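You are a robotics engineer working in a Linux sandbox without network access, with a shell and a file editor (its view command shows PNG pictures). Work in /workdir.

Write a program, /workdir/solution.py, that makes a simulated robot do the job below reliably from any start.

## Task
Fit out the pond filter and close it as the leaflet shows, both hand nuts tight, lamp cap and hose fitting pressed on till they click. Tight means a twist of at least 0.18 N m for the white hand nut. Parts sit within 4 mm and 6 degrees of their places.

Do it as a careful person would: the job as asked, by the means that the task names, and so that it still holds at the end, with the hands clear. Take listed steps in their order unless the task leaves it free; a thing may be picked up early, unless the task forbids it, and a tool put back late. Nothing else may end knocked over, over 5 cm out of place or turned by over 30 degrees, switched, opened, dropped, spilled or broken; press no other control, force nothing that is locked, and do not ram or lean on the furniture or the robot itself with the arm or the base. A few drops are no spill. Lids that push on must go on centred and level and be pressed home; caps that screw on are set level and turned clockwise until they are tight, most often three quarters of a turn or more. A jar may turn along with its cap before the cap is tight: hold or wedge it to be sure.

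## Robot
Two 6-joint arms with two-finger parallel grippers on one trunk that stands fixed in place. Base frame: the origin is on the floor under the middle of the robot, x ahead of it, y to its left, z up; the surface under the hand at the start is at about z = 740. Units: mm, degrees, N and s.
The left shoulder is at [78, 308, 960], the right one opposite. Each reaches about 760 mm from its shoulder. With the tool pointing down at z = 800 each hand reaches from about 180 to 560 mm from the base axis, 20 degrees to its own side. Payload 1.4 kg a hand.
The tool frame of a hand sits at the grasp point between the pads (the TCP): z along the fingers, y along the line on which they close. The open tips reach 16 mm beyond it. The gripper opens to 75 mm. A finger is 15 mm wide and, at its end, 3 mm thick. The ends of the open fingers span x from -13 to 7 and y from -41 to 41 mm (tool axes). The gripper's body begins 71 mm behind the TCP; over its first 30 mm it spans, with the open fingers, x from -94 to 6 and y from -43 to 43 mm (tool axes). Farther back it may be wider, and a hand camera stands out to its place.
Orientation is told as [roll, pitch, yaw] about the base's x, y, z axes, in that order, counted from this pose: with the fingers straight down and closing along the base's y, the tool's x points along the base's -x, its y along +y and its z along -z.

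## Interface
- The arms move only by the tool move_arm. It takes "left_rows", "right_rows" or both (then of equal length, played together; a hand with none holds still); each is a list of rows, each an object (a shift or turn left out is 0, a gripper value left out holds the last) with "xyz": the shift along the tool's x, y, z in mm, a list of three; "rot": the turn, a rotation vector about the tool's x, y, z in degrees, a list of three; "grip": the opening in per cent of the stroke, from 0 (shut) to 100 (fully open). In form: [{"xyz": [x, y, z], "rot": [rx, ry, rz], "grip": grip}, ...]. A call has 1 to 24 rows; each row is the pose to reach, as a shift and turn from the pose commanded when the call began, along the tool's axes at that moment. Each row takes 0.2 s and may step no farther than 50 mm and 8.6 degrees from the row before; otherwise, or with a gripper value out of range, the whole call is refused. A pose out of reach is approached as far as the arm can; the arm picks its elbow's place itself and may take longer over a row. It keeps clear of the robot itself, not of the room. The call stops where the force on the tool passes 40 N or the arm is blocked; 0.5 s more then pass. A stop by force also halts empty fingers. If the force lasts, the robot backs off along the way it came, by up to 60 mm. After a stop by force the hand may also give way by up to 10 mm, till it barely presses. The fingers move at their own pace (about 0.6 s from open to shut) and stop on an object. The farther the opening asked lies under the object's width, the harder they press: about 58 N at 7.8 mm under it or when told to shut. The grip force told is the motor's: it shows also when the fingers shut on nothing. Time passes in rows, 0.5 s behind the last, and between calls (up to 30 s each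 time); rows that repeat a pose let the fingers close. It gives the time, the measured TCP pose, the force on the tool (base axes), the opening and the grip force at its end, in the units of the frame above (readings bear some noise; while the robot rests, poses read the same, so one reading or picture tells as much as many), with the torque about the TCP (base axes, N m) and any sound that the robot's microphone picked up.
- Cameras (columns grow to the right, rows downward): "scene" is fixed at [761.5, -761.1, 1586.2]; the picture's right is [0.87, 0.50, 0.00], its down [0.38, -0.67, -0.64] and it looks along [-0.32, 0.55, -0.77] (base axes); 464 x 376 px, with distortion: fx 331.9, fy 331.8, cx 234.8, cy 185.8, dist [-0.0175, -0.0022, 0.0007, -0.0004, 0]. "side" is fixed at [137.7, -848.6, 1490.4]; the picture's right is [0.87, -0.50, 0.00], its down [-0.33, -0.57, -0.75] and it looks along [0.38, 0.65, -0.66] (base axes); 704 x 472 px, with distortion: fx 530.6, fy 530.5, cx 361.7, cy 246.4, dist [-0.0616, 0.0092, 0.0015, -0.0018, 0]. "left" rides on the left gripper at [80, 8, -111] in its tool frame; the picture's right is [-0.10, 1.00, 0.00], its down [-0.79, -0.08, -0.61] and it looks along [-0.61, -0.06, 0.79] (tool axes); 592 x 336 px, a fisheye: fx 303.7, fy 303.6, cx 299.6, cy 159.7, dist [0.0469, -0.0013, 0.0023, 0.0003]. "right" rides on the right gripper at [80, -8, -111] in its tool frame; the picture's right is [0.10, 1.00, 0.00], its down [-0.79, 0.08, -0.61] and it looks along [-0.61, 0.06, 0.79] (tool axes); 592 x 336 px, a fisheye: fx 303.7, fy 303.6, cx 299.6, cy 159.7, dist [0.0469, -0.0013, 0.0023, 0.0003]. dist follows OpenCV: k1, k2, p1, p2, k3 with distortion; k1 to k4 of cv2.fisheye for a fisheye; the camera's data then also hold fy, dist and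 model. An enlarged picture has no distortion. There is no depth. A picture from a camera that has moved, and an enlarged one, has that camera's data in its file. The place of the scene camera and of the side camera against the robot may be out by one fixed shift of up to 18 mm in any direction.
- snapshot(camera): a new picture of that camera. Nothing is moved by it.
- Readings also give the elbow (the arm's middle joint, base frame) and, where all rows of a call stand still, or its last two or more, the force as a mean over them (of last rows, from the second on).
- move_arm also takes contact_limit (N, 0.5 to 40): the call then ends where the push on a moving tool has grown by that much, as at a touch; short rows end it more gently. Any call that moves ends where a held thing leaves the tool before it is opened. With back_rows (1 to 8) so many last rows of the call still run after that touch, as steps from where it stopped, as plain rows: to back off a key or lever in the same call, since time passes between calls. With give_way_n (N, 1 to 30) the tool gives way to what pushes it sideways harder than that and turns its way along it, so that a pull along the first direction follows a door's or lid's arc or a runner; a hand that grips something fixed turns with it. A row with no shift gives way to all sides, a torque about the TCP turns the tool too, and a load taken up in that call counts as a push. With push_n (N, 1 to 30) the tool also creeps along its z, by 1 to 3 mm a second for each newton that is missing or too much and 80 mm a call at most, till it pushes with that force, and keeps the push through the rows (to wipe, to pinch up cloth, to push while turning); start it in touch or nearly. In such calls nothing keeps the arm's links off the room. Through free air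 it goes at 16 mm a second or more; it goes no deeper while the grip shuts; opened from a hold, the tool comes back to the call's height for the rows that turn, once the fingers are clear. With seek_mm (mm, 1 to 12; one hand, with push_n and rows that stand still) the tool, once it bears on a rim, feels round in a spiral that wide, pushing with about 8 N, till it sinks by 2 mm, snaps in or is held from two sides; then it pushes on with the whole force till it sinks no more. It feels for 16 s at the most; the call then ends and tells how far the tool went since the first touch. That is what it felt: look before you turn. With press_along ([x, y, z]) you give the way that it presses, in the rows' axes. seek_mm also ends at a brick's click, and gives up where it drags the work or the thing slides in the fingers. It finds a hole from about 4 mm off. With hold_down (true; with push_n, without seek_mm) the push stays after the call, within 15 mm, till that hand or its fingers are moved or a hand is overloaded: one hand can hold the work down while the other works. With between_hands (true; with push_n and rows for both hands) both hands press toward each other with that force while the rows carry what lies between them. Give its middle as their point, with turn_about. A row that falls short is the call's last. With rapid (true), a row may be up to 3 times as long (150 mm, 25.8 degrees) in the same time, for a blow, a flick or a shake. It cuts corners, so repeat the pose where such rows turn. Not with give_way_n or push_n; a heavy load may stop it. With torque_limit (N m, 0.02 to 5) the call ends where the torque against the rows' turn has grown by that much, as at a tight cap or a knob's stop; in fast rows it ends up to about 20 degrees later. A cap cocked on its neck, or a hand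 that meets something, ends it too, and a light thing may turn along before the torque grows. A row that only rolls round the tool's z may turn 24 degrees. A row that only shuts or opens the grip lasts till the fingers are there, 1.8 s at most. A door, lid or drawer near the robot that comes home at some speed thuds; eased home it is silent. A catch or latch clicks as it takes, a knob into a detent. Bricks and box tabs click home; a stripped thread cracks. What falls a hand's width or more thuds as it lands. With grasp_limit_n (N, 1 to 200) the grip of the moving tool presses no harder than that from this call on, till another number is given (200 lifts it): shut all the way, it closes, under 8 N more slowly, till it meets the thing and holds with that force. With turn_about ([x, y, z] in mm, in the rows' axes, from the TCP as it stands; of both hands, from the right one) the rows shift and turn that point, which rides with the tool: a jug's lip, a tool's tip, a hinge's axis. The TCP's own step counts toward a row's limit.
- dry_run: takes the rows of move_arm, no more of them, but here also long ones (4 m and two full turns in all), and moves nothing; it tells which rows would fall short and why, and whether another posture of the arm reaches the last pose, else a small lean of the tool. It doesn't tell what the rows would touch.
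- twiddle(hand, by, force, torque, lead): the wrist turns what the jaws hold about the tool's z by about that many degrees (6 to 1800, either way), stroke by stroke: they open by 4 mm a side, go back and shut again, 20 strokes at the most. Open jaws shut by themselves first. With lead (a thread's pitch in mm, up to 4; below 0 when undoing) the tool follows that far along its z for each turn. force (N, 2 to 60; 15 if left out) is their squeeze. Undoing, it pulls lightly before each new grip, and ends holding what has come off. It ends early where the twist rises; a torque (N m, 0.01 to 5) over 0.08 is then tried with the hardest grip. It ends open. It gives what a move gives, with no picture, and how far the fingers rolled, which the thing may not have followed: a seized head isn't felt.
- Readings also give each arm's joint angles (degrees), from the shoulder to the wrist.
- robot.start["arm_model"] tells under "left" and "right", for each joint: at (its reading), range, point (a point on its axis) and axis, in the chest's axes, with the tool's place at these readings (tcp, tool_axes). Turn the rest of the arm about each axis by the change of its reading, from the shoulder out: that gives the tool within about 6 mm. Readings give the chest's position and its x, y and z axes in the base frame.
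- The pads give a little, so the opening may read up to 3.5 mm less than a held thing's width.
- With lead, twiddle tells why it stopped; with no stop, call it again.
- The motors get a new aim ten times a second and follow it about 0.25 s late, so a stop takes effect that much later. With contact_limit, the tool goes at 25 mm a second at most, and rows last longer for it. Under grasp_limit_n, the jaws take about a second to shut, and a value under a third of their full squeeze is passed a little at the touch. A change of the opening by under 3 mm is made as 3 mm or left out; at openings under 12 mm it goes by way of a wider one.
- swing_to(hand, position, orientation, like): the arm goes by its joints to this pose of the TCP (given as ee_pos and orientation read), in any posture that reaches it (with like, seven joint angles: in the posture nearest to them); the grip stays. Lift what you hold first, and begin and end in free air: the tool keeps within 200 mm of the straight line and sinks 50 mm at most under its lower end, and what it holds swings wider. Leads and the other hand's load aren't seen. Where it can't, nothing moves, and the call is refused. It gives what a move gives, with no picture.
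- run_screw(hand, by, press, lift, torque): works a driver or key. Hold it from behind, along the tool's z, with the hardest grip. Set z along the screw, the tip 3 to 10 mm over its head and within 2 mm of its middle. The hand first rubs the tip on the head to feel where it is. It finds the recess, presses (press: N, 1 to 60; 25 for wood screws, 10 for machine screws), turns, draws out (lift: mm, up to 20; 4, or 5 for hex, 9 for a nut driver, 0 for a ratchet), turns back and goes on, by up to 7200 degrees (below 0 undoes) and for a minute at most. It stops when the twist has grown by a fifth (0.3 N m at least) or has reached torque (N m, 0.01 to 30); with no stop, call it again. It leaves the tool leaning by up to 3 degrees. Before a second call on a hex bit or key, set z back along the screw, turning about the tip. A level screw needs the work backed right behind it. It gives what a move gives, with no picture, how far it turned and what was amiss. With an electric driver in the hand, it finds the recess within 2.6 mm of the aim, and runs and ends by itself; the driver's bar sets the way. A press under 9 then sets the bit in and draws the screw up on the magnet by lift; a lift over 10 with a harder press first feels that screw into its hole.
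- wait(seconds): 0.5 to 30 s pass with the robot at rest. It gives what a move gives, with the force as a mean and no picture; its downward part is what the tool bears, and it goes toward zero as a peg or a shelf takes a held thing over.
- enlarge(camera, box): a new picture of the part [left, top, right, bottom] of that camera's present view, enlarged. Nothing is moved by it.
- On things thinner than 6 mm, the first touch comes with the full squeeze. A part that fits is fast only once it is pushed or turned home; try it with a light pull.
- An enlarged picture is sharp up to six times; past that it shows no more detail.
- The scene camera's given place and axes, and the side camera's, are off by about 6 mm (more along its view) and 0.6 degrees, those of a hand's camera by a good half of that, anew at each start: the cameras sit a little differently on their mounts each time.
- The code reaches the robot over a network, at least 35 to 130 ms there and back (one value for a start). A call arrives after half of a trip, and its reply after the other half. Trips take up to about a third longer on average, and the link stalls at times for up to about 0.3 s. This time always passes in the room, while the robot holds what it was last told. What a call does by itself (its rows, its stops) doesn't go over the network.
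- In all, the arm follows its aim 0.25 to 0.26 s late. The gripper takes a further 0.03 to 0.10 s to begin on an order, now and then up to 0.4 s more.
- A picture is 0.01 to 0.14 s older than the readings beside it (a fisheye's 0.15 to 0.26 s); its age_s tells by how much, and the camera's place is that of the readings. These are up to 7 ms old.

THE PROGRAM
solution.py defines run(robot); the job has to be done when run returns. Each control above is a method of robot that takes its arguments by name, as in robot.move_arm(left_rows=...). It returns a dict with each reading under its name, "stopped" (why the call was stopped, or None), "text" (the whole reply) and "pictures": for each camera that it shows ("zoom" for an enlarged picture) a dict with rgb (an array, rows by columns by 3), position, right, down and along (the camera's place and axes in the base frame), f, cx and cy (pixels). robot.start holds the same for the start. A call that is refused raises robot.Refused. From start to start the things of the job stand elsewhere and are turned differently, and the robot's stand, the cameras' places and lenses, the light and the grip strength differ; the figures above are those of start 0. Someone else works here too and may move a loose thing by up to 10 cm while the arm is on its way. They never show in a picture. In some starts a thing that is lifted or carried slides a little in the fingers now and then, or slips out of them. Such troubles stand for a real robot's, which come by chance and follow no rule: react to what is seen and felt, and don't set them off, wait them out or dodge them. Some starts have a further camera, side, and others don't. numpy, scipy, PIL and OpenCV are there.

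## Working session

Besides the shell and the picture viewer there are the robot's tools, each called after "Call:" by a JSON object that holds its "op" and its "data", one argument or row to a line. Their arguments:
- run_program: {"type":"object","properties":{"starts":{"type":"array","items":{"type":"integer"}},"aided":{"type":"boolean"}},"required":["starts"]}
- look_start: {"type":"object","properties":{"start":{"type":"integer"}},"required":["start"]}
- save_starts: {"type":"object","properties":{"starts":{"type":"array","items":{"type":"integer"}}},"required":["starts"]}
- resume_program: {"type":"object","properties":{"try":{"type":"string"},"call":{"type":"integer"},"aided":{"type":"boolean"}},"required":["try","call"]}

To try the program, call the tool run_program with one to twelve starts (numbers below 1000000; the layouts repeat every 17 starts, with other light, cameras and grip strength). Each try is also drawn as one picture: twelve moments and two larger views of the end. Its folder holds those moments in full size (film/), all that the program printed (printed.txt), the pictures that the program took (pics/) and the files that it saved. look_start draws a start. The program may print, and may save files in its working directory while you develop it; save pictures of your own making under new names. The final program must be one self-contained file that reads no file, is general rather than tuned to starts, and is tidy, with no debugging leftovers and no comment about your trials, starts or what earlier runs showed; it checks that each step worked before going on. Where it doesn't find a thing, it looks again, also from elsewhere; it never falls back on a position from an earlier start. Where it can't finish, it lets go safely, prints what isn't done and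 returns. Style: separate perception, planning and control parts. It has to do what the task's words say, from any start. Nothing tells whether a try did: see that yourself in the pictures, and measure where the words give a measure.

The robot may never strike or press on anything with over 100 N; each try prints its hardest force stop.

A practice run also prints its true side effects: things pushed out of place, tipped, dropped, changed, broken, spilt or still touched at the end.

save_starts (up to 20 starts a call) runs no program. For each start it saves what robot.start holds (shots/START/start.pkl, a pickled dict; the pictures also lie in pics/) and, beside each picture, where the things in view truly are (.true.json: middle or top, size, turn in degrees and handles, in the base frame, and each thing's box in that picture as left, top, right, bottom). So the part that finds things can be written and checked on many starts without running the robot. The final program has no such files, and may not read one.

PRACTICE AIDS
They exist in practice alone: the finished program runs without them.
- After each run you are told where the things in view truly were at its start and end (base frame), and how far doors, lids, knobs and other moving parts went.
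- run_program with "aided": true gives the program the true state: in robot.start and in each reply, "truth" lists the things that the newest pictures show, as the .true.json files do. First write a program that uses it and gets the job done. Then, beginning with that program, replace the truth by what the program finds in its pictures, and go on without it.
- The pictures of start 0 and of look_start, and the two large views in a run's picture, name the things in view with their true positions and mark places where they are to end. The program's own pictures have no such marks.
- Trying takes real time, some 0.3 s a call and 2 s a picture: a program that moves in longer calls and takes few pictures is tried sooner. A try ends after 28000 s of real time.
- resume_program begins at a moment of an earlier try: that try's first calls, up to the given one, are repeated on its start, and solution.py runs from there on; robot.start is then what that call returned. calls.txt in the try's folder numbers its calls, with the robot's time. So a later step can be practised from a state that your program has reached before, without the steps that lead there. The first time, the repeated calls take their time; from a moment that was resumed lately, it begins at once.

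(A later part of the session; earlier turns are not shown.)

```bash
cd /workdir && cat src/d_vision.py src/e_filter.py src/f_map.py
```

```text
# ======================================================================================
# Perception: pictures and model fitting
# ======================================================================================

# Colour of a face that looks up, beside wood of the colour given; the least and the most of that
# brightness that the material shows; how far its hue strays.
MATERIALS = {
    "any": ((128, 128, 128), 1e-3, 1e3, 10.0),
    "wood": ((164, 145, 123), 0.45, 1.35, 0.025),
    "tank": ((128, 148, 138), 0.17, 1.25, 0.03),
    "lid": ((78, 92, 83), 0.4, 1.45, 0.03),
    "label": ((228, 226, 220), 0.45, 1.35, 0.035),
    "steel": ((240, 242, 246), 0.33, 1.3, 0.04),
    "grey": ((160, 163, 162), 0.4, 1.3, 0.04),
    "pipe": ((162, 166, 168), 0.3, 1.15, 0.03),
    "white": ((246, 244, 241), 0.42, 1.3, 0.035),
    "glass": ((205, 208, 223), 0.5, 1.3, 0.035),
    "black": ((31, 32, 35), 0.03, 1.7, 0.1),
    "dark": ((83, 84, 86), 0.3, 1.35, 0.04),
    "hand": ((92, 91, 92), 0.2, 1.7, 0.04),
    "yellow": ((245, 208, 85), 0.33, 1.2, 0.06),
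    "orange": ((224, 131, 70), 0.4, 1.3, 0.06),
    "purple": ((116, 88, 152), 0.35, 1.5, 0.06),
    "red": ((174, 66, 60), 0.25, 1.3, 0.08),
    "green": ((72, 130, 81), 0.22, 1.35, 0.07),
    "blue": ((57, 90, 157), 0.3, 1.35, 0.07),
    "red tab": ((202, 104, 97), 0.4, 1.3, 0.08),
    "green tab": ((109, 165, 116), 0.4, 1.3, 0.06),
    "blue tab": ((93, 125, 187), 0.4, 1.3, 0.06),
    "rack": ((100, 80, 66), 0.3, 1.4, 0.055),
}
MATERIAL_INDEX = {name: index for index, name in enumerate(MATERIALS)}
COLOURS, DIMMEST, BRIGHTEST, HUE_SPREAD = (np.array(column, np.float32) for column in zip(*MATERIALS.values()))
ANY, HAND = MATERIAL_INDEX["any"], MATERIAL_INDEX["hand"]


def likeness(colours, materials):
    """How well colours fit materials, from 0 to 1, whatever the shade."""
    wanted = COLOURS[materials]
    level = (colours * wanted).sum(-1) / (wanted * wanted).sum(-1)
    stray = ((colours - level[..., None] * wanted) ** 2).sum(-1)
    stray /= 16 + HUE_SPREAD[materials] ** 2 * (colours * colours).sum(-1)
    level = np.maximum(level, 1e-3)
    beyond = np.log(np.maximum(1, np.maximum(DIMMEST[materials] / level, level / BRIGHTEST[materials])))
    return 1 / (1 + stray / 3 + (beyond / 0.25) ** 2) ** 2


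def shaded(materials, normals):
    return COLOURS[materials] * (0.62 + 0.38 * np.clip(normals[:, 2:], -0.5, 1))


def cast(bodies, origin, directions):
    """Depth, material, normal and body number of what each ray meets first."""
    count = len(directions)
    depth, material = np.full(count, np.inf), np.full(count, ANY)
    normal, owner = np.zeros((count, 3)), np.full(count, -1)
    for number, (shape, frame) in enumerate(bodies):
        eye, rays = apply(inverse(frame), origin), directions @ frame[:3, :3]
        middle = shape.centre - eye
        near = np.flatnonzero(middle @ middle - (rays @ middle) ** 2 < (shape.radius + 1) ** 2)
        rays = rays[near]
        for solid in shape.seen if len(near) else ():
            middle = solid.centre - eye
            some = np.flatnonzero(middle @ middle - (rays @ middle) ** 2 < solid.radius ** 2)
            if not len(some):
                continue
            slope = rays[some] @ solid.normals.T + 1e-12
            reach = (solid.offsets - solid.normals @ eye) / slope
            entries = np.where(slope < 0, reach, -np.inf)
            entry, which = entries.max(1), near[some]
            hit = (entry > 0) & (entry < np.where(slope > 0, reach, np.inf).min(1)) & (entry < depth[which])
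            which = which[hit]
            depth[which], material[which], owner[which] = entry[hit], MATERIAL_INDEX[solid.material], number
            normal[which] = solid.normals[entries[hit].argmax(1)] @ frame[:3, :3].T
    return depth, material, normal, owner


class Picture:
    """A picture without distortion. Its frame is the best guess of where the camera truly was."""

    def __init__(self, data):
        self.raw = data["rgb"]
        self.rgb = self.raw.astype(np.float32)
        self.size = np.array(self.raw.shape[1::-1])
        self.focal, self.middle = data["f"], np.array([data["cx"], data["cy"]])
        left, _, right = np.linalg.svd(np.column_stack([data["right"], data["down"], data["along"]]))
        self.told = pose(data["position"], left @ right)
        self.camera = Unknown(self.told, None)

    @property
    def frame(self):
        return self.camera.value

    def pixels(self, local):
        return local[..., :2] / np.maximum(local[..., 2:], 1.0) * self.focal + self.middle

    def project(self, points):
        return self.pixels(apply(inverse(self.frame), points))

    def rays(self, pixels):
        return unit(np.c_[(pixels - self.middle) / self.focal, np.ones(len(pixels))]) @ self.frame[:3, :3].T

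    def shows(self, pixels, margin=2):
        return ((pixels >= margin) & (pixels <= self.size - 1 - margin)).all(-1)

    def cast(self, bodies, pixels):
        return cast(bodies, self.frame[:3, 3], self.rays(pixels))

    def sample(self, image, pixels):
        """The image's values at a two-dimensional array of pixels."""
        return cv2.remap(image, pixels.astype(np.float32), None, cv2.INTER_LINEAR, borderMode=cv2.BORDER_REPLICATE)

    def grid(self, count):
        shares = (np.arange(count) + 0.5) / count
        return np.stack(np.meshgrid(shares, shares), -1).reshape(-1, 2) * self.size

    def balance(self, bodies):
        """Takes out exposure and colour cast by comparing the picture with what it should show."""
        pixels = self.grid(28)
        _, material, normal, _ = self.cast(bodies, pixels)
        seen = self.sample(cv2.blur(self.raw, (5, 5)), pixels[None])[0].astype(float)
        usable = np.isin(material, [MATERIAL_INDEX[name] for name in ("wood", "tank", "lid")])
        usable &= (normal[:, 2] > 0.7) & (seen.max(1) < 250) & (seen.min(1) > 8)
        if usable.sum() < 12:
            return
        ratios = np.log(COLOURS[material[usable]] / seen[usable])
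        casts = ratios - ratios.mean(1, keepdims=True)
        support = (np.linalg.norm(casts[:, None] - casts, axis=2) < 0.05).sum(1)
        support = support * np.exp(-(casts ** 2).sum(1) / 0.06)
        agreeing = np.linalg.norm(casts - casts[support.argmax()], axis=1) < 0.07
        gain = np.median(casts[agreeing], axis=0) + np.percentile(ratios[agreeing].mean(1), 35)
        self.rgb = np.minimum(self.raw * np.exp(gain).astype(np.float32), 300)


class Outline:
    """The edges of one body that a picture should show, with what lies to either side of them."""

    def __init__(self, picture, shape, frame, others, spacing=5.0, most=500):
        self.picture = picture
        view = inverse(picture.frame) @ frame
        edges = shape.edges(inverse(view)[:3, 3])
        local = apply(view, edges[:, :3])
        pixels = picture.pixels(local)
        way = picture.pixels(local + 0.1 * edges[:, 3:] @ view[:3, :3].T) - pixels
        keep = np.flatnonzero(picture.shows(pixels, 4) & (local[:, 2] > 30))
        run = np.cumsum(np.minimum(10 * np.linalg.norm(way[keep], axis=1), 4 * spacing))
        spacing = max(spacing, run[-1] / (4 * most)) if len(run) else spacing
        keep = keep[np.flatnonzero(np.diff(run // spacing, prepend=-1))]
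        pixels, across = pixels[keep], unit(way[keep]) @ [[0, 1], [-1, 0]]
        distance = np.linalg.norm(local[keep], axis=1)
        aside = across * np.maximum(1.5, 0.5 * picture.focal / distance)[:, None]
        hits = picture.cast([(shape, frame)] + others, np.vstack([pixels - aside, pixels + aside, pixels]))
        depth, material, normal, owner = (part.reshape(3, len(keep), *part.shape[1:]) for part in hits)
        crease = (normal[0] * normal[1]).sum(1) < 0.7
        visible = (depth[2] > distance - 1.2) & (owner[:2] == 0).any(0)
        visible &= ~((owner[:2] != 0) & (depth[:2] < distance - 3)).any(0)
        visible &= (material[0] != material[1]) | (crease & (material[0] != ANY))
        self.points, self.across = edges[keep[visible], :3], across[visible]
        self.materials = material[:2, visible]
        shades = [shaded(material[side, visible], normal[side, visible]).sum(1) for side in (0, 1)]
        self.brightening = np.log(shades[1] / shades[0]) * (self.materials != ANY).all(0)
        self.view = view

    def pixels(self, view):
        return self.picture.pixels(apply(view, self.points))

    def motion(self, view):
        """How a step of the body moves the points in the picture: points by 2 by 6."""
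        local = apply(view, self.points)
        slopes = np.zeros((len(local), 2, 3))
        slopes[:, 0, 0] = slopes[:, 1, 1] = 1
        slopes[:, :, 2] = -local[:, :2] / local[:, 2:]
        slopes = (slopes * (self.picture.focal / local[:, 2, None, None])) @ view[:3, :3]
        return np.concatenate([slopes, np.cross(self.points[:, None], slopes)], axis=2)

    def candidates(self, reach):
        """Along each point's normal: the offsets of the likeliest edges, and their weights."""
        picture = self.picture
        offsets = np.arange(-reach - 3, reach + 3.1, 0.5)
        line = self.pixels(self.view)[:, None] + offsets[:, None] * self.across[:, None]
        along = self.across[:, None, ::-1] * [1, -1]
        profile = np.mean([picture.sample(picture.rgb, line + k * along) for k in (-1.5, -0.5, 0.5, 1.5)], axis=0)
        profile = cv2.GaussianBlur(profile, (5, 1), 1.0)
        slope = np.linalg.norm(profile[:, 2:] - profile[:, :-2], axis=2)
        before, here, after = slope[:, 4:-6], slope[:, 5:-5], slope[:, 6:-4]
        sides = profile[:, 1:-11], profile[:, 11:-1]
        levels = [side.sum(2) + 25 for side in sides]
        strength = (here / (0.012 * (levels[0] + levels[1]) / 2 + 0.8)) ** 2
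        weight = strength / (strength + 1.5) * ((here > before) & (here >= after))
        for side, material in zip(sides, self.materials):
            weight *= 0.08 + 0.92 * likeness(side, material[:, None]) ** 0.5
        crossed = [likeness(side, material[:, None]) for side, material in zip(sides[::-1], self.materials)]
        distinct = (self.materials[0] != self.materials[1])[:, None]
        for fit, material in zip(crossed, self.materials):
            weight *= 1 - 0.4 * fit * distinct * (material != ANY)[:, None]
        wrong = (np.abs(self.brightening) > 0.3)[:, None] & (self.brightening[:, None] * (levels[1] - levels[0]) < 0)
        weight *= np.where(wrong, np.where(distinct, 0.5, 0.1), 1)
        place = offsets[6:-6] + 0.25 * np.clip((before - after) / (before + after - 2 * here - 1e-6), -1, 1)
        best = np.argsort(-weight, axis=1)[:, :6]
        return np.take_along_axis(place, best, 1), np.take_along_axis(weight, best, 1)

    def region_search(self, covariance, rng):
        """The step within the covariance at which the colours to both sides of the edges fit best."""
        picture = self.picture
        useful = np.flatnonzero(self.materials[0] != self.materials[1])
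        if len(useful) < 8:
            return np.zeros(6)
        useful = useful[np.linspace(0, len(useful) - 1, min(120, len(useful))).astype(int)]
        start, motion = self.pixels(self.view)[useful], self.motion(self.view)[useful]
        materials, across = self.materials[:, useful], self.across[useful]
        maps = {index: likeness(picture.rgb[::2, ::2], index) * (index != ANY) for index in np.unique(materials)}
        size = np.linalg.svd(start - start.mean(0), compute_uv=False)[1] / len(start) ** 0.5
        information = np.linalg.inv(covariance + 1e-10 * np.eye(6))
        steps = rng.multivariate_normal(np.zeros(6), 1.5 * covariance, 1500)
        for stage, share in enumerate((0.35, 0.25, 0.15, 0.1, 0.05)):
            gap = float(np.clip(share * size, 2, 12))
            pixels = start + np.einsum("pij,sj->spi", motion, steps)
            score = -0.002 * np.einsum("si,ij,sj->s", steps, information, steps)
            for index, image in maps.items():
                image = cv2.GaussianBlur(image.astype(np.float32), (0, 0), gap / 4)
                for side, sign in ((0, -1), (1, 1)):
                    own = materials[side] == index
                    if own.any() and index != ANY:
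                        inner, outer = (picture.sample(image, (pixels[:, own] + s * gap * across[own]) / 2)
                                        for s in (sign, -sign))
                        score += (inner - outer).sum(1) / len(useful)
            elite = steps[np.argsort(-score)[:30]]
            noise = rng.multivariate_normal(np.zeros(6), covariance * (0.3 * 0.55 ** stage) ** 2, 570)
            steps = np.vstack([elite, elite[rng.integers(0, 30, 570)] + noise])
        return elite[:5].mean(0)


class Fit:
    """A body's pose as one picture shows it: the frame, its information and the edges' support."""

    def __init__(self, picture, shape, frame, covariance, others):
        self.frame, self.information, self.gradient = frame, np.zeros((6, 6)), np.zeros(6)
        self.support, self.count = 0.0, 0
        rng = np.random.default_rng(0)
        prior = np.linalg.inv(covariance + 1e-10 * np.eye(6))
        for stage in range(4):
            outline = Outline(picture, shape, self.frame, others)
            if len(outline.points) < 10:
                self.support = 0.0
                return
            slopes = np.einsum("pi,pij->pj", outline.across, outline.motion(outline.view))
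            if stage == 0:
                doubt = np.sqrt(np.mean(np.einsum("pi,ij,pj->p", slopes, covariance, slopes)))
                if doubt > 3.5:
                    self.frame = nudged(frame, outline.region_search(covariance, rng))
                continue
            reach = int(np.clip(3 * doubt + 2, 4, 14)) if stage == 1 else 4
            offsets, weights = outline.candidates(reach)
            gone = step_between(frame, self.frame)
            step = self.settle(slopes, offsets, weights, prior, gone, reach if stage == 1 else 0, rng)
            self.frame = nudged(self.frame, step)
        self.outline, self.count = outline, len(slopes)

    def settle(self, slopes, offsets, weights, prior, gone, reach, rng):
        """The step that brings the most edge points onto candidates, from several beginnings."""
        worth = min(1.0, 60 / len(slopes))
        steps = np.zeros((1, 6))
        if reach:
            room = np.linalg.inv(prior + slopes.T @ slopes / len(slopes) * (3 / reach) ** 2)
            steps = np.vstack([steps, rng.multivariate_normal(np.zeros(6), room, 11)])
        for width in ([reach / 3, reach / 4, 2, 1.5] if reach else []) + [1.2, 1.0, 0.8, 0.7, 0.6, 0.6]:
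            misses = offsets - (steps @ slopes.T)[..., None]
            shares = weights * np.exp(-0.5 * (misses / width) ** 2)
            totals = shares.sum(2)
            trust = totals / (totals + 0.08) * worth / width ** 2
            pull = (shares * misses).sum(2) / (totals + 1e-9)
            information = np.einsum("sp,pi,pj->sij", trust, slopes, slopes, optimize=True)
            gradient = (trust * pull) @ slopes
            steps = steps + np.linalg.solve(information + prior, (gradient - (steps + gone) @ prior)[..., None])[..., 0]
        whole = steps + gone
        best = np.argmax(worth * np.log(totals + 0.08).sum(1) - 0.5 * np.einsum("si,ij,sj->s", whole, prior, whole))
        self.information, self.gradient = information[best], prior @ whole[best]
        near = (weights * np.exp(-0.5 * (misses[best] / 1.2) ** 2)).max(1)
        self.support = float(np.minimum(near / 0.3, 1).mean())
        self.misses, self.trust = pull[best], trust[best] * width ** 2 / worth
        return steps[best]


# ======================================================================================
# Perception: the filter
# ======================================================================================

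STATE_SIZE = 330


class Estimate:
    """A frame, and the step that it takes for each change of the filter's state."""

    def __init__(self, frame, slopes=None):
        self.frame = frame
        self.slopes = np.zeros((6, STATE_SIZE)) if slopes is None else slopes

    def __matmul__(self, other):
        return Estimate(self.frame @ other.frame, adjoint(inverse(other.frame)) @ self.slopes + other.slopes)

    def inverse(self):
        return Estimate(inverse(self.frame), -adjoint(self.frame) @ self.slopes)


class Unknown:
    """A frame or a vector that the filter estimates."""

    def __init__(self, value, span):
        self.value, self.span = value, span

    def estimate(self):
        result = Estimate(self.value)
        result.slopes[:, self.span] = np.eye(6)
        return result

    def correct(self, change):
        own = change[self.span]
        self.value = nudged(self.value, own) if self.value.ndim == 2 else self.value + own


class Filter:
    """An extended Kalman filter over poses and calibration."""

    def __init__(self):
        self.covariance = np.zeros((STATE_SIZE, STATE_SIZE))
        self.unknowns = []

    def add(self, value, covariance):
        first = self.unknowns[-1].span.stop if self.unknowns else 0
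        self.unknowns.append(Unknown(value, slice(first, first + len(covariance))))
        self.loosen(self.unknowns[-1].span, covariance)
        return self.unknowns[-1]

    def doubt(self, estimate):
        return estimate.slopes @ self.covariance @ estimate.slopes.T

    def loosen(self, span, covariance):
        self.covariance[span, span] += covariance

    def fade(self, span, share):
        self.covariance[span] *= share
        self.covariance[:, span] *= share

    def assign(self, unknown, estimate):
        shared, own = estimate.slopes @ self.covariance, self.doubt(estimate)
        self.covariance[unknown.span], self.covariance[:, unknown.span] = shared, shared.T
        self.covariance[unknown.span, unknown.span] = own
        unknown.value = estimate.frame

    def update(self, estimate, information, gradient, noise):
        """Takes in a fit of the estimate that was made with its doubt and this noise as the prior."""
        shared = estimate.slopes @ self.covariance
        weight = np.linalg.solve(np.eye(6) + information @ (shared @ estimate.slopes.T + noise), information)
        self.covariance -= shared.T @ (weight + weight.T) @ shared / 2
        for unknown in self.unknowns:
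            unknown.correct(gradient @ shared)


class Limb:
    """Where an arm truly is: its readings, corrected for each joint's offset, sag, play and drift."""

    DRIFT = 0.15 * DEG

    def __init__(self, name, start, kalman):
        self.name, self.filter = name, kalman
        self.chain = Chain(start["arm_model"][name], np.round(start["chest position"]))
        self.angles, self.play = None, np.zeros(6)
        deviations = np.r_[[2.0] * 6, [0.4] * 6, [0.1] * 6, [self.DRIFT / DEG] * 6] * DEG
        self.errors = kalman.add(np.zeros(24), np.diag(deviations ** 2))
        self.read(start)
        told = inverse(self.chain.tool(self.angles)) @ Picture(start["pictures"][name]).told
        self.mount = kalman.add(told, spread(3, 0.3))

    def read(self, reply):
        turn = Rotation.from_euler("xyz", reply[self.name + "_orientation"], degrees=True).as_matrix()
        told = pose(reply[self.name + "_ee_pos"], turn @ FINGERS_DOWN)
        self.move_to(self.chain.read(reply[self.name + "_joint angles"], told))
        self.opening = reply[self.name + "_gripper_width"]

    def move_to(self, angles):
        if self.angles is not None:
            travel = angles - self.angles
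            self.play = np.clip(self.play + travel / (0.15 * DEG), -1, 1)
            kept = np.exp(-np.linalg.norm(travel) / (30 * DEG))
            drift = slice(self.errors.span.stop - 6, self.errors.span.stop)
            self.errors.value[-6:] *= kept
            self.filter.fade(drift, kept)
            self.filter.loosen(drift, np.eye(6) * self.DRIFT ** 2 * (1 - kept ** 2))
        self.angles = angles

    def error_terms(self, angles):
        frames = self.chain.frames(angles)
        axes = np.einsum("jab,jb->ja", frames[:6, :3, :3], Chain.AXES)
        load = np.cross(axes, apply(frames[6], (-40, 0, -130)) - frames[:6, :3, 3])[:, 2] / 300
        return np.hstack([np.eye(6), np.diag(load), np.diag(self.play), np.eye(6)])

    def true_angles(self, readings=None):
        readings = self.angles if readings is None else readings
        return readings + self.error_terms(readings) @ self.errors.value

    def readings_for(self, angles):
        guess = angles - self.errors.value[:6]
        return angles - self.error_terms(guess) @ self.errors.value

    def room(self, postures):
        return self.chain.room(postures - self.errors.value[:6])

    def estimate(self):
        angles = self.true_angles()
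        result = Estimate(self.chain.tool(angles))
        result.slopes[:, self.errors.span] = self.chain.jacobian(angles) @ self.error_terms(self.angles)
        return result

    @property
    def frame(self):
        return self.chain.tool(self.true_angles())

    def bodies(self):
        frames = self.chain.frames(self.true_angles())
        return [(hand_shape(round(self.opening * 2) / 2), frames[6])] + [(LINK_SHAPES[k], frames[k]) for k in LINK_SHAPES]


# ======================================================================================
# Perception: the map
# ======================================================================================

MODEL_NOISE = spread(0.15, 0.05)


class Thing:
    """One thing of the job. Its pose is kept relative to its holder: a limb, a thing or none."""

    def __init__(self, name, part, kalman):
        self.name, self.part, self.shape = name, part, part.shape
        self.unknown = kalman.add(np.eye(4), np.zeros((6, 6)))
        self.holder, self.placed = None, False

    @property
    def known(self):
        return self.placed and (self.holder.known if isinstance(self.holder, Thing) else True)

    def rides_on(self, other):
        return self.holder is other or (isinstance(self.holder, Thing) and self.holder.rides_on(other))

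    def estimate(self):
        return self.holder.estimate() @ self.unknown.estimate() if self.holder else self.unknown.estimate()

    @property
    def frame(self):
        return self.holder.frame @ self.unknown.value if self.holder else self.unknown.value


class Map:
    """All that is known about the things, the arms and the latest pictures."""

    def __init__(self, start, parts):
        self.filter = Filter()
        self.limbs = {name: Limb(name, start, self.filter) for name in ("left", "right")}
        self.things = {name: Thing(name, part, self.filter) for name, part in parts.items()}
        self.cameras = collections.deque(self.filter.add(np.eye(4), np.zeros((6, 6))) for _ in range(14))

    def picture(self, limb, data):
        """Takes in a picture that the limb has just taken. It can be used until fourteen more have come."""
        picture = Picture(data)
        self.cameras.rotate()
        picture.camera, picture.limb = self.cameras[0], limb
        self.filter.assign(picture.camera, limb.estimate() @ limb.mount.estimate())
        picture.hand = limb.bodies()[0][0]
        picture.robot = [(TRUNK, np.eye(4))] + [body for other in self.limbs.values() if other is not limb
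                                                for body in other.bodies()]
        picture.balance(self.bodies(picture))
        return picture

    def bodies(self, picture, without=None, riders=True):
        result = [(thing.shape, thing.frame) for thing in self.things.values()
                  if thing.known and thing is not without and (riders or not thing.rides_on(without))]
        if not self.things["table"].known:
            result.append((BARE_TABLE, np.eye(4)))
        result.append((picture.hand, picture.frame @ inverse(picture.limb.mount.value)))
        return result + picture.robot

    def whole(self, thing):
        """The shape of a thing together with all that rides on it."""
        shape = thing.shape
        for rider in self.things.values():
            if rider.placed and rider.rides_on(thing):
                shape = shape.joined(rider.shape, inverse(thing.frame) @ rider.frame)
        return shape

    def put(self, thing, frame, covariance, holder=None):
        self.filter.assign(thing.unknown, Estimate(frame))
        self.filter.loosen(thing.unknown.span, covariance)
        thing.holder, thing.placed = holder, True

    def hand_over(self, thing, holder, covariance):
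        estimate = holder.estimate().inverse() @ thing.estimate() if holder else thing.estimate()
        self.filter.assign(thing.unknown, estimate)
        self.filter.loosen(thing.unknown.span, covariance)
        thing.holder = holder

    def take_in(self, estimate, fit):
        self.filter.update(estimate, fit.information, fit.gradient, MODEL_NOISE)

    def observe(self, picture, thing, shape=None, least=0.55):
        """Fits a thing in a picture and, if the edges bear the fit out, corrects the map by it."""
        estimate = picture.camera.estimate().inverse() @ thing.estimate()
        others = self.bodies(picture, thing, riders=shape is None or shape is thing.shape)
        fit = Fit(picture, shape or thing.shape, thing.frame, self.filter.doubt(estimate) + MODEL_NOISE, others)
        if fit.support > least:
            self.take_in(estimate, fit)
        return fit

    def observe_in(self, pictures, thing, shape=None):
        """Observes a thing in several pictures, beginning with the one that shows most of it."""
        areas = [agreement(picture, thing.shape, thing.frame, self.bodies(picture, thing))[1] for picture in pictures]
        return [self.observe(pictures[k], thing, shape) for k in np.argsort(areas)[::-1][:6] if areas[k] > 150]

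    def observe_fingers(self, picture):
        """Finds out how the camera sits on its hand."""
        estimate = picture.limb.mount.estimate().inverse()
        fit = Fit(picture, picture.hand, picture.frame @ estimate.frame, self.filter.doubt(estimate) + MODEL_NOISE, [])
        if fit.support > 0.85:
            self.filter.update(estimate, fit.information / 4, fit.gradient, MODEL_NOISE)
        return fit.support > 0.85
```

```bash
cd /workdir && cat src/g_search.py src/h_plan.py
```

```text
# ======================================================================================
# Perception: searching for things
# ======================================================================================

CELL = np.array([6.0, 6.0, 9.0])
LEVELS = 13


def resting(frame, shift, yaw, lean=0.2):
    """Covariance of a thing that rests on something level, in the thing's own axes."""
    turn = np.kron(np.eye(2), frame[:3, :3])
    return turn.T @ spread((shift, shift, 0.3), (lean, lean, yaw)) @ turn


def agreement(picture, shape, frame, others):
    """How well the colours fit where the picture should show the shape, and how many pixels that is."""
    corners = apply(inverse(picture.frame) @ frame, shape.corners)
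    pixels = picture.pixels(corners)
    low, high = np.clip(pixels.min(0), 0, picture.size - 1), np.clip(pixels.max(0), 0, picture.size - 1)
    if (high - low).min() < 4 or corners[:, 2].max() < 30:
        return 0.0, 0.0
    pixels = low + picture.grid(20) / picture.size * (high - low)
    _, material, _, owner = picture.cast([(shape, frame)] + others, pixels)
    own = (owner == 0) & (material != ANY)
    if own.sum() < 6:
        return 0.0, 0.0
    fits = likeness(picture.sample(picture.rgb, pixels[None, own])[0], material[own])
    shares = np.bincount(material[own])[material[own]] ** -0.5
    return float(np.average(np.minimum(fits / 0.6, 1), weights=shares)), own.mean() * (high - low).prod()


@functools.lru_cache(maxsize=32)
def template(shape, rest_number):
    """Points with materials and weights: for the resting shape's inside and, below zero, for the air round it."""
    rng, rest = np.random.default_rng(0), shape.rests[rest_number]
    corners = apply(rest, shape.corners)
    points = rng.uniform(corners.min(0) - (18, 18, 0), corners.max(0) + (18, 18, 0), (30000, 3))
    points = points[points[:, 2] < LEVELS * CELL[2]]
    local, materials = apply(inverse(rest), points), np.full(len(points), ANY)
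    for solid in shape.solids:
        materials[solid.distance(local) < 0] = MATERIAL_INDEX[solid.material]
    gaps = Solid(corners, "any").distance(points)
    air = np.flatnonzero((gaps > 7) & (gaps < 18))
    rows = []
    for material in set(materials) - {ANY}:
        own = np.flatnonzero(materials == material)
        own = own[:int(60 * (len(own) / (materials != ANY).sum()) ** 0.5)]
        if len(own) > 3:
            nearest = np.linalg.norm(points[air[:1500], None] - points[own], axis=2).argmin(0)
            rows += [(points[own], material, 1.0), (points[air[nearest]], material, -0.7)]
    total = sum(len(some) for some, _, weight in rows if weight > 0)
    return [(some, material, weight / total) for some, material, weight in rows]


class Sight:
    """A coarse copy of a picture, with what the map expects in it and where a grid's points fall."""

    COUNT = 197

    def __init__(self, picture, points, bodies):
        self.picture, self.pixels = picture, picture.grid(self.COUNT)
        self.colours = cv2.resize(picture.rgb, (self.COUNT,) * 2, interpolation=cv2.INTER_AREA).reshape(-1, 3)
        self.depth, self.novelty = np.full(len(self.pixels), np.inf), np.full(len(self.pixels), 0.5)
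        local = apply(inverse(picture.frame), points).astype(np.float32)
        pixels = picture.pixels(local)
        cells = np.clip(pixels / picture.size * self.COUNT, 0, self.COUNT - 1).astype(np.int32)
        self.index = cells[:, 1] * self.COUNT + cells[:, 0]
        self.distance = np.where(picture.shows(pixels) & (local[:, 2] > 30), np.linalg.norm(local, axis=1), 1e9)
        self.expect(bodies)

    def expect(self, bodies):
        depth, material, _, _ = self.picture.cast(bodies, self.pixels)
        nearer = depth < self.depth
        self.depth[nearer] = depth[nearer]
        self.novelty[nearer] = np.where(material[nearer] == ANY, 0.5,
                                        1 - 0.8 * likeness(self.colours[nearer], material[nearer]))
        self.weight = ((self.distance < np.minimum(self.depth[self.index] + 4, 1e4)) * 400 / self.distance).astype("f4")

    def evidence(self, material):
        return (likeness(self.colours, material) * self.novelty).astype("f4")[self.index] * self.weight


class Search:
    """Looks in some pictures for things that rest on the table, between two of its corners."""

    def __init__(self, world, pictures, low=(90, -760), high=(900, 760), floor=TABLE_Z):
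        self.world, self.pictures = world, pictures
        self.origin = np.r_[low, floor]
        self.counts = np.r_[np.subtract(high, low) / CELL[:2] + 1, LEVELS].astype(int)
        points = self.origin + (np.indices(self.counts).reshape(3, -1).T + (0, 0, 0.5)) * CELL
        self.sights = [Sight(picture, points, world.bodies(picture)) for picture in pictures]

    def volume(self, material):
        total = sum(sight.evidence(material) for sight in self.sights)
        return ((total + 0.03) / (sum(sight.weight for sight in self.sights) + 0.3)).reshape(self.counts)

    def proposals(self, part, shape, rest_numbers, count=4):
        """The likeliest poses, the best first."""
        margin = int(2 * shape.radius / CELL[0]) + 5
        volumes, found = {}, []
        for number in rest_numbers:
            rest = shape.rests[number]
            yaws = part.distinct_yaws(rest)
            scores = np.zeros((len(yaws), *self.counts[:2]), "f4")
            for points, material, weight in template(shape, number):
                if material not in volumes:
                    volumes[material] = np.pad(self.volume(material).transpose(2, 0, 1),
                                               ((0, 0), (margin, margin), (margin, margin)))
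                for score, turn in zip(scores, turns(Z, yaws)):
                    for i, j, k in np.floor(points @ turn.T / CELL + (margin + 0.5, margin + 0.5, 0)).astype(int):
                        score += weight * volumes[material][k, i:i + self.counts[0], j:j + self.counts[1]]
            for _ in range(count):
                which, i, j = np.unravel_index(scores.argmax(), scores.shape)
                found.append((scores[which, i, j], upright(self.origin + CELL * (i, j, 0), yaws[which]) @ rest))
                alike = abs(wrapped(yaws - yaws[which])) < 50 * DEG
                scores[alike, max(i - 4, 0):i + 5, max(j - 4, 0):j + 5] = -1
        found.sort(key=lambda entry: -entry[0])
        return [frame for score, frame in found if score > max(0.06, 0.6 * found[0][0])][:2 * count]

    def judge(self, thing, shape, frame, most=3):
        """Fits a proposal in the pictures that show most of it. Gives its merit and the fitted pose."""
        others = {picture: self.world.bodies(picture, thing) for picture in self.pictures}
        areas = {picture: agreement(picture, shape, frame, others[picture])[1] for picture in self.pictures}
        best = [picture for picture in sorted(areas, key=areas.get, reverse=True)[:most] if areas[picture] > 150]
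        merits, own = [], resting(frame, 4 + shape.radius / 25, 7 * thing.part.has_heading(frame)) + MODEL_NOISE
        for picture in best:
            camera = self.world.filter.doubt(picture.camera.estimate().inverse() @ Estimate(frame))
            fit = Fit(picture, shape, frame, own + camera, others[picture])
            merits.append((fit.support * agreement(picture, shape, fit.frame, others[picture])[0], fit.frame))
        if not merits:
            return 0.0, frame
        merit = np.average([merit for merit, _ in merits], weights=[areas[picture] ** 0.5 for picture in best])
        return merit, max(merits, key=lambda entry: entry[0])[1]

    def find(self, thing, rest_numbers=(0,), least=0.5):
        """Puts a thing that isn't on the map where it fits best, if it fits well enough anywhere."""
        world, shape = self.world, self.world.whole(thing)
        judged = [(self.judge(thing, shape, frame)[0], frame)
                  for frame in self.proposals(thing.part, shape, rest_numbers)]
        thing.merits = [round(entry[0], 2) for entry in judged]
        merit, frame = max(judged, key=lambda entry: entry[0], default=(0, None))
        if merit < least:
            return False
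        world.put(thing, frame, resting(frame, 7 + shape.radius / 25, 8 * thing.part.has_heading(frame)))
        world.observe_in(self.pictures, thing, shape)
        for sight in self.sights:
            sight.expect([(shape, thing.frame)])
        return True

    def find_table(self):
        """Finds the table by its far and its right edge, where the wood ends."""
        wood = sum(likeness(sight.colours, MATERIAL_INDEX["wood"])[sight.index] * sight.weight
                   for sight in self.sights).reshape(self.counts)[..., 0]
        seen = sum(sight.weight for sight in self.sights).reshape(self.counts)[..., 0]
        table, step = self.world.things["table"], np.r_[[1.0] * 6, [-1.0] * 6]
        edges = []
        for axis, sign in ((0, -1), (1, 1)):
            profile = wood.sum(1 - axis) / (seen.sum(1 - axis) + 1)
            rise = sign * np.convolve(profile, step, "valid")
            half = slice(len(rise) * 2 // 3, None) if sign < 0 else slice(0, len(rise) // 4)
            edges.append(self.origin[axis] + CELL[axis] * (np.arange(len(rise))[half][rise[half].argmax()] + 5.5))
        frame = upright((edges[0] - TABLE_SIZE[0] / 2, edges[1] + TABLE_SIZE[1] / 2, TABLE_Z))
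        self.world.put(table, frame, spread((10, 10, 0.1), (0.02, 0.02, 1.5)))
        fits = self.world.observe_in(self.pictures, table)
        table.placed = np.median([fit.support for fit in fits]) > 0.5
        return table.placed


def turn_if_reversed(world, pictures, thing):
    """Turns a thing end for end on the map if the pictures bear that out better."""
    merits = np.zeros(2)
    for picture in pictures:
        others = world.bodies(picture, thing)
        for k, frame in enumerate((thing.frame, thing.frame @ upright((0, 0, 0), np.pi))):
            colours, area = agreement(picture, thing.shape, frame, others)
            if area > 1000:
                merits[k] += colours * Fit(picture, thing.shape, frame, spread(1, 0.3), others).support * area ** 0.5
    thing.flip = (merits / merits.max()).round(2)
    if merits[1] > merits[0]:
        world.filter.assign(thing.unknown, thing.unknown.estimate() @ Estimate(upright((0, 0, 0), np.pi)))


def chart(world, pictures):
    """Looks in the pictures for all that isn't on the map yet."""
    things = world.things
    if not things["tank"].known:
        greens = [likeness(picture.rgb[::8, ::8], MATERIAL_INDEX["tank"]).mean() for picture in pictures]
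        for k in np.argsort(greens)[::-1][:4]:
            if Search(world, [pictures[k]]).find(things["tank"], least=0.6):
                for limb in world.limbs.values():
                    world.observe_in([other for other in pictures if other.limb is limb], things["tank"])
                turn_if_reversed(world, pictures, things["tank"])
                break
        else:
            return
    search = Search(world, pictures, high=(980, 760))
    for thing in things.values():
        if not thing.placed and thing is not things["table"]:
            search.find(thing, range(len(thing.shape.rests)) if thing.name == "hose fitting" else (0,))
    if not things["table"].known:
        search.find_table()


# ======================================================================================
# Planning: free space and paths
# ======================================================================================

JOINT_ROOM = 3.5 * DEG


class Space:
    """Tells how far an arm, with what it carries, keeps clear of everything else."""

    FAR = 40.0

    def __init__(self, world, limb, opening=None, without=(), loaded=True, alone=False):
        self.limb, self.chain = limb, limb.chain
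        self.balls = hand_balls(round(limb.opening if opening is None else opening))
        self.bodies = [(TRUNK, np.eye(4))]
        for thing in world.things.values():
            if thing.holder is limb and loaded:
                cloud = apply(thing.unknown.value, thing.shape.cloud)
                self.balls = np.vstack([self.balls, np.c_[cloud, np.ones(len(cloud))]])
            elif thing.known and thing.holder is not limb and thing not in without:
                self.bodies.append((thing.shape, thing.frame))
        self.bodies += [body for other in world.limbs.values() if other is not limb and not alone
                        for body in other.bodies()]

    def clearance(self, postures):
        frames = self.chain.frames(np.reshape(postures, (-1, 6)))
        groups = {6: self.balls, **LINK_BALLS}
        radii = np.tile(np.concatenate([balls[:, 3] for balls in groups.values()]), len(frames))
        centres = np.concatenate([balls[:, :3] @ frames[:, k, :3, :3].swapaxes(1, 2) + frames[:, k, None, :3, 3]
                                  for k, balls in groups.items()], axis=1).reshape(-1, 3)
        gaps = np.full(len(centres), self.FAR)
        reach = (radii + self.FAR)[:, None]
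        lows, highs = (centres - reach).T.copy(), (centres + reach).T.copy()
        for shape, frame in self.bodies:
            corners = apply(frame, shape.corners)
            near = np.ones(len(centres), bool)
            for axis in range(3):
                near &= (lows[axis] < corners[:, axis].max()) & (highs[axis] > corners[:, axis].min())
            if near.any():
                gaps[near] = np.minimum(gaps[near], shape.distance(apply(inverse(frame), centres[near])) - radii[near])
        return gaps.reshape(len(frames), -1).min(1).reshape(np.shape(postures)[:-1])

    def travel(self, starts, ends):
        """About how far the parts of the arm move between postures."""
        return np.linalg.norm((np.asarray(ends) - starts) * (520, 480, 420, 330, 260, 170), axis=-1)

    def path(self, goal, wanted=26.0):
        """Postures that lead from the present one to the goal through free air, or None."""
        ends = np.array([self.limb.true_angles(), goal])
        at_ends = np.minimum(self.clearance(ends) - 1.5, wanted)

        def is_free(start, end):
            postures = np.linspace(start, end, int(self.travel(start, end) / 14) + 2)
            needed = (at_ends + 0.25 * np.maximum(self.travel(ends, postures[:, None]) - 10, 0)).min(1)
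            return (self.clearance(postures) > np.minimum(needed, wanted)).all()

        if is_free(*ends):
            return [goal]
        nodes = np.vstack([self.raised(ends[0]), self.raised(ends[1]), roaming_postures(self.limb)[:150]])
        nodes = np.vstack([ends, nodes[self.clearance(nodes) > 0.7 * wanted]])
        lengths = self.travel(nodes[:, None], nodes) + 40
        checked = set()
        for _ in range(250):
            route = cheapest_route(lengths)
            if route is None:
                return None
            for a, b in zip(route, route[1:]):
                if (a, b) not in checked and not is_free(nodes[a], nodes[b]):
                    lengths[a, b] = lengths[b, a] = np.inf
                    break
                checked.add((a, b))
            else:
                return list(nodes[route[1:]])
        return None

    def raised(self, posture):
        """Postures above the given one and drawn back from it."""
        tool = self.chain.tool(posture)
        inward = unit((self.chain.base - tool[:3, 3]) * (1, 1, 0))
        tools = [shifted(tool, up * Z + back * inward) for up in (25, 60, 110, 170, 230) for back in (0, 40, 110)]
        lifted = [posture - np.array([0, shoulder, 0, wrist, 0, 0]) * DEG for shoulder in (6, 14, 25) for wrist in (0, -12)]
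        postures = np.vstack([self.chain.solve(np.array(tools)), lifted])
        return postures[self.limb.room(postures) > JOINT_ROOM]


def cheapest_route(costs):
    """The nodes from node 0 to node 1, or None."""
    totals, before = dijkstra(costs, indices=0, return_predecessors=True)
    route = [1]
    while np.isfinite(totals[1]) and route[0] != 0:
        route.insert(0, before[route[0]])
    return route if route[0] == 0 else None


@functools.lru_cache(maxsize=2)
def roaming_postures(limb):
    """Postures spread over the air above the table, to pass through or to look from."""
    rng, tools = np.random.default_rng(1), []
    for _ in range(9000):
        place = rng.uniform((190, -560, 880), (680, 560, 1130))
        outward = np.arctan2(*(place - limb.chain.base)[1::-1])
        tools.append(tool_pose(place, outward + rng.uniform(-95, 95) * DEG, rng.uniform(-25, 55) * DEG))
    postures = limb.chain.solve(np.array(tools))
    return postures[(limb.chain.room(postures) > 9 * DEG) & (abs(postures[:, 0]) < 75 * DEG)]


def viewpoint(world, limb, points, hidden=(), keep_off=(), unlike=(), distance=260.0):
    """A posture from which the hand's camera sees the points well, and not along the directions given."""
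    postures = np.vstack([limb.true_angles(), roaming_postures(limb)])
    cameras = limb.chain.tool(postures) @ limb.mount.value
    middle = np.mean(points, axis=0)
    rays = middle - cameras[:, :3, 3]
    right, down, along = np.einsum("na,nab->bn", unit(rays), cameras[:, :3, :3])
    space = Space(world, limb)
    space.bodies += keep_off
    costs = (2 * np.log(np.linalg.norm(rays, axis=1) / distance) ** 2 + space.travel(postures[0], postures) / 2500
             + 1.5 * right ** 2 + 3 * (down + 0.15) ** 2 + 2 * (unit(rays)[:, 2] + 0.7) ** 2
             + sum(2.5 * np.maximum(unit(rays) @ unit(way), 0.1) ** 2 + (unit(rays) @ unit(way)) ** 2 for way in unlike))
    costs[(along < 0.5) | (abs(right) > 0.65) | (abs(down) > 0.4)] = np.inf
    some = np.argsort(costs)[:400]
    some = some[np.isfinite(costs[some]) & (space.clearance(postures[some]) > 30)][:50]
    bodies = [(thing.shape, thing.frame) for thing in world.things.values() if thing.known and thing not in hidden]
    bodies += [body for other in world.limbs.values() if other is not limb for body in other.bodies()]
    for k in some:
        rays = points - cameras[k, :3, 3]
        own = [(limb.bodies()[0][0], cameras[k] @ inverse(limb.mount.value))]
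        depth = cast(own + bodies, cameras[k, :3, 3], unit(rays))[0]
        costs[k] += 5 * np.mean(depth < np.linalg.norm(rays, axis=1) - 4)
    return postures[some[np.argsort(costs[some])[:4]]]


# ======================================================================================
# Planning: grasps and transfers
# ======================================================================================

PAD_MIDDLE = np.array([-2.0, 0.0, 6.0])
GAP = 5.0

Grasp = collections.namedtuple("Grasp", "tool width cost")
# Where a thing can be taken or left: its pose, and how far it goes straight up from there to be free.
Station = collections.namedtuple("Station", "frame lift holder")
Leg = collections.namedtuple("Leg", "limb grasp tool destination")


@functools.lru_cache(maxsize=None)
def grasps_of(part):
    """The hand's poses, in the part's frame, in which nothing but the pads touches the part."""
    result = []
    for hold in part.holds:
        balls = hand_balls(hold.width + 6)
        for tilt in np.arange(-180, 180, 7.5) * DEG:
            for retreat in (0, 1.5, 3, 5):
                tool = tool_pose(hold.point, hold.yaw, tilt) @ pose(-PAD_MIDDLE - retreat * Z)
                if (part.shape.distance(apply(tool, balls[:, :3])) - balls[:, 3]).min() > 2:
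                    result.append(Grasp(tool, hold.width, hold.cost + retreat / 4))
                    break
    return result


def strain(limb, postures, tools):
    """How awkward postures are for exact work; infinite where the arm can't take them."""
    room = limb.room(postures)
    lean = np.arccos(np.clip(-tools[..., 2, 2], -1, 1))
    costs = (lean / (32 * DEG)) ** 2 + (postures[..., 4] / (55 * DEG)) ** 2 + np.maximum(0, 1.5 - room / (10 * DEG))
    return np.where(room > JOINT_ROOM, costs + 0.3 * (postures[..., 5] / (100 * DEG)) ** 2, np.inf)


class Access:
    """What each grasp costs an arm at a station. Until it is checked, only the arm's reach counts."""

    def __init__(self, world, limb, thing, station, grasps):
        self.world, self.limb, self.thing, self.station, self.grasps = world, limb, thing, station, grasps
        self.tools = station.frame @ thing.part.twins @ np.array([grasp.tool for grasp in grasps])[:, None]
        self.all_costs = self.reach(0) + 0.3 * self.reach(station.lift)
        lowest = (self.tools[..., 2, :] @ np.array([(87, 0, -120, 1), (-94, 42, -80, 1), (-94, -42, -80, 1)]).T).min(-1)
        self.all_costs[lowest < TABLE_Z + 15] = np.inf
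        self.checked = False

    def lifted(self, tools, height):
        return tools + np.multiply.outer(height, pose(Z) - np.eye(4))

    def reach(self, height):
        tools = self.lifted(self.tools, height)
        return strain(self.limb, self.limb.chain.solve(tools), tools)

    @property
    def costs(self):
        return self.all_costs.min(1)

    def tool(self, number):
        return self.tools[number, self.all_costs[number].argmin()]

    def check(self):
        self.checked = True
        ranks = self.all_costs.argsort(1).argsort(1)
        self.all_costs[(ranks >= 9) | (self.all_costs > self.all_costs.min() + 14)] = np.inf
        heights = np.linspace(0, self.station.lift, int(self.station.lift / 14) + 2)
        widths = np.array([grasp.width for grasp in self.grasps])
        for width, gap in itertools.product(set(widths), (GAP, 0)):
            chosen = np.isfinite(self.all_costs) & (widths == width)[:, None]
            if chosen.any():
                space = Space(self.world, self.limb, width + 2 * gap, [self.thing], loaded=False, alone=True)
                gaps = space.clearance(self.limb.chain.solve(self.lifted(self.tools[chosen][:, None], heights)))
                tight = np.maximum(0, 1 - gaps.min(1) / 9) * 3 + np.maximum(0, 1 - gaps[:, -1] / 20) * 2
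                self.all_costs[chosen] += np.where((gaps.min(1) > 1.5) & (gaps[:, -1] > 6), tight / 2, np.inf)
        return self


def free_spots(world, thing, rest_numbers):
    """Stations on the table, away from its edges and from other things."""
    table, shape = world.things["table"], thing.shape
    half = TABLE_SIZE / 2 - 45
    places = apply(table.frame, np.mgrid[-half[0]:half[0]:15, -half[1]:half[1]:15, 0:1].reshape(3, -1).T)
    bodies = [(other.shape, other.frame) for other in world.things.values()
              if other.known and other not in (thing, table)] + [(TRUNK, np.eye(4))]

    def room(points):
        return np.min([body.distance(apply(inverse(frame), points)) for body, frame in bodies], axis=0)

    reaches = np.array([np.linalg.norm((places - limb.chain.base)[:, :2], axis=1) for limb in world.limbs.values()])
    rooms = np.minimum(room(places + 10 * Z), room(places + 100 * Z))
    stations = []
    for reach in (reaches.max(0), *reaches):
        merits = np.minimum(rooms, shape.radius + 25) - abs(reach - 360) / 8
        for _ in range(5):
            place = places[merits.argmax()]
            merits[np.linalg.norm(places - place, axis=1) < 60] = -np.inf
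            for rest in (shape.rests[number] for number in rest_numbers):
                centred = shifted(rest, -apply(rest, shape.centre) * (1, 1, 0))
                for yaw in thing.part.distinct_yaws(rest, 30):
                    frame = upright(place, yaw) @ centred
                    if room(apply(frame, shape.cloud)).min() > 18:
                        stations.append(Station(frame, 45, None))
    return stations


def first_leg(world, thing, source, target, extra=(), banned=()):
    """The first move of the cheapest way from source to target, if need be with rests between. Or None."""
    grasps = grasps_of(thing.part)
    limbs = list(world.limbs.values())
    own_costs = np.tile([grasp.cost + 5.0 for grasp in grasps], len(limbs))
    stations, accesses, best = [source, target], [], (np.inf, None)
    lying = abs(source.frame[2, 2] - 1) > 0.1
    for widen in (list, lambda: [*extra, *free_spots(world, thing, range(min(2, len(thing.shape.rests)) if lying else 1))]):
        stations += widen()
        accesses += [[Access(world, limb, thing, station, grasps) for limb in limbs] for station in stations[len(accesses):]]
        for _ in range(60):
            costs = np.array([np.concatenate([access.costs for access in row]) for row in accesses])
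            costs[0, list(banned)] = np.inf
            legs = np.array([(costs + row + own_costs).min(1) for row in costs])
            route = cheapest_route(legs)
            if route is None:
                break
            choices = [(costs[a] + costs[b] + own_costs).argmin() for a, b in zip(route, route[1:])]
            needed = [accesses[k][choice // len(grasps)] for choice, *pair in zip(choices, route, route[1:]) for k in pair]
            if all(access.checked for access in needed):
                number = choices[0] % len(grasps)
                best = (legs[route[:-1], route[1:]].sum(),
                        Leg(needed[0].limb, grasps[number], needed[0].tool(number), stations[route[1]]))
                thing.route = [(limbs[c // len(grasps)].name, stations[k].frame[:3, 3].round(),
                                round(np.degrees(np.arccos(-accesses[k][c // len(grasps)].tool(c % len(grasps))[2, 2]))))
                               for c, k in zip(choices, route[1:])], round(best[0], 1)
                break
            for access in needed:
                if not access.checked:
                    access.check()
        if best[0] < 11:
            break
    return best[1]
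```

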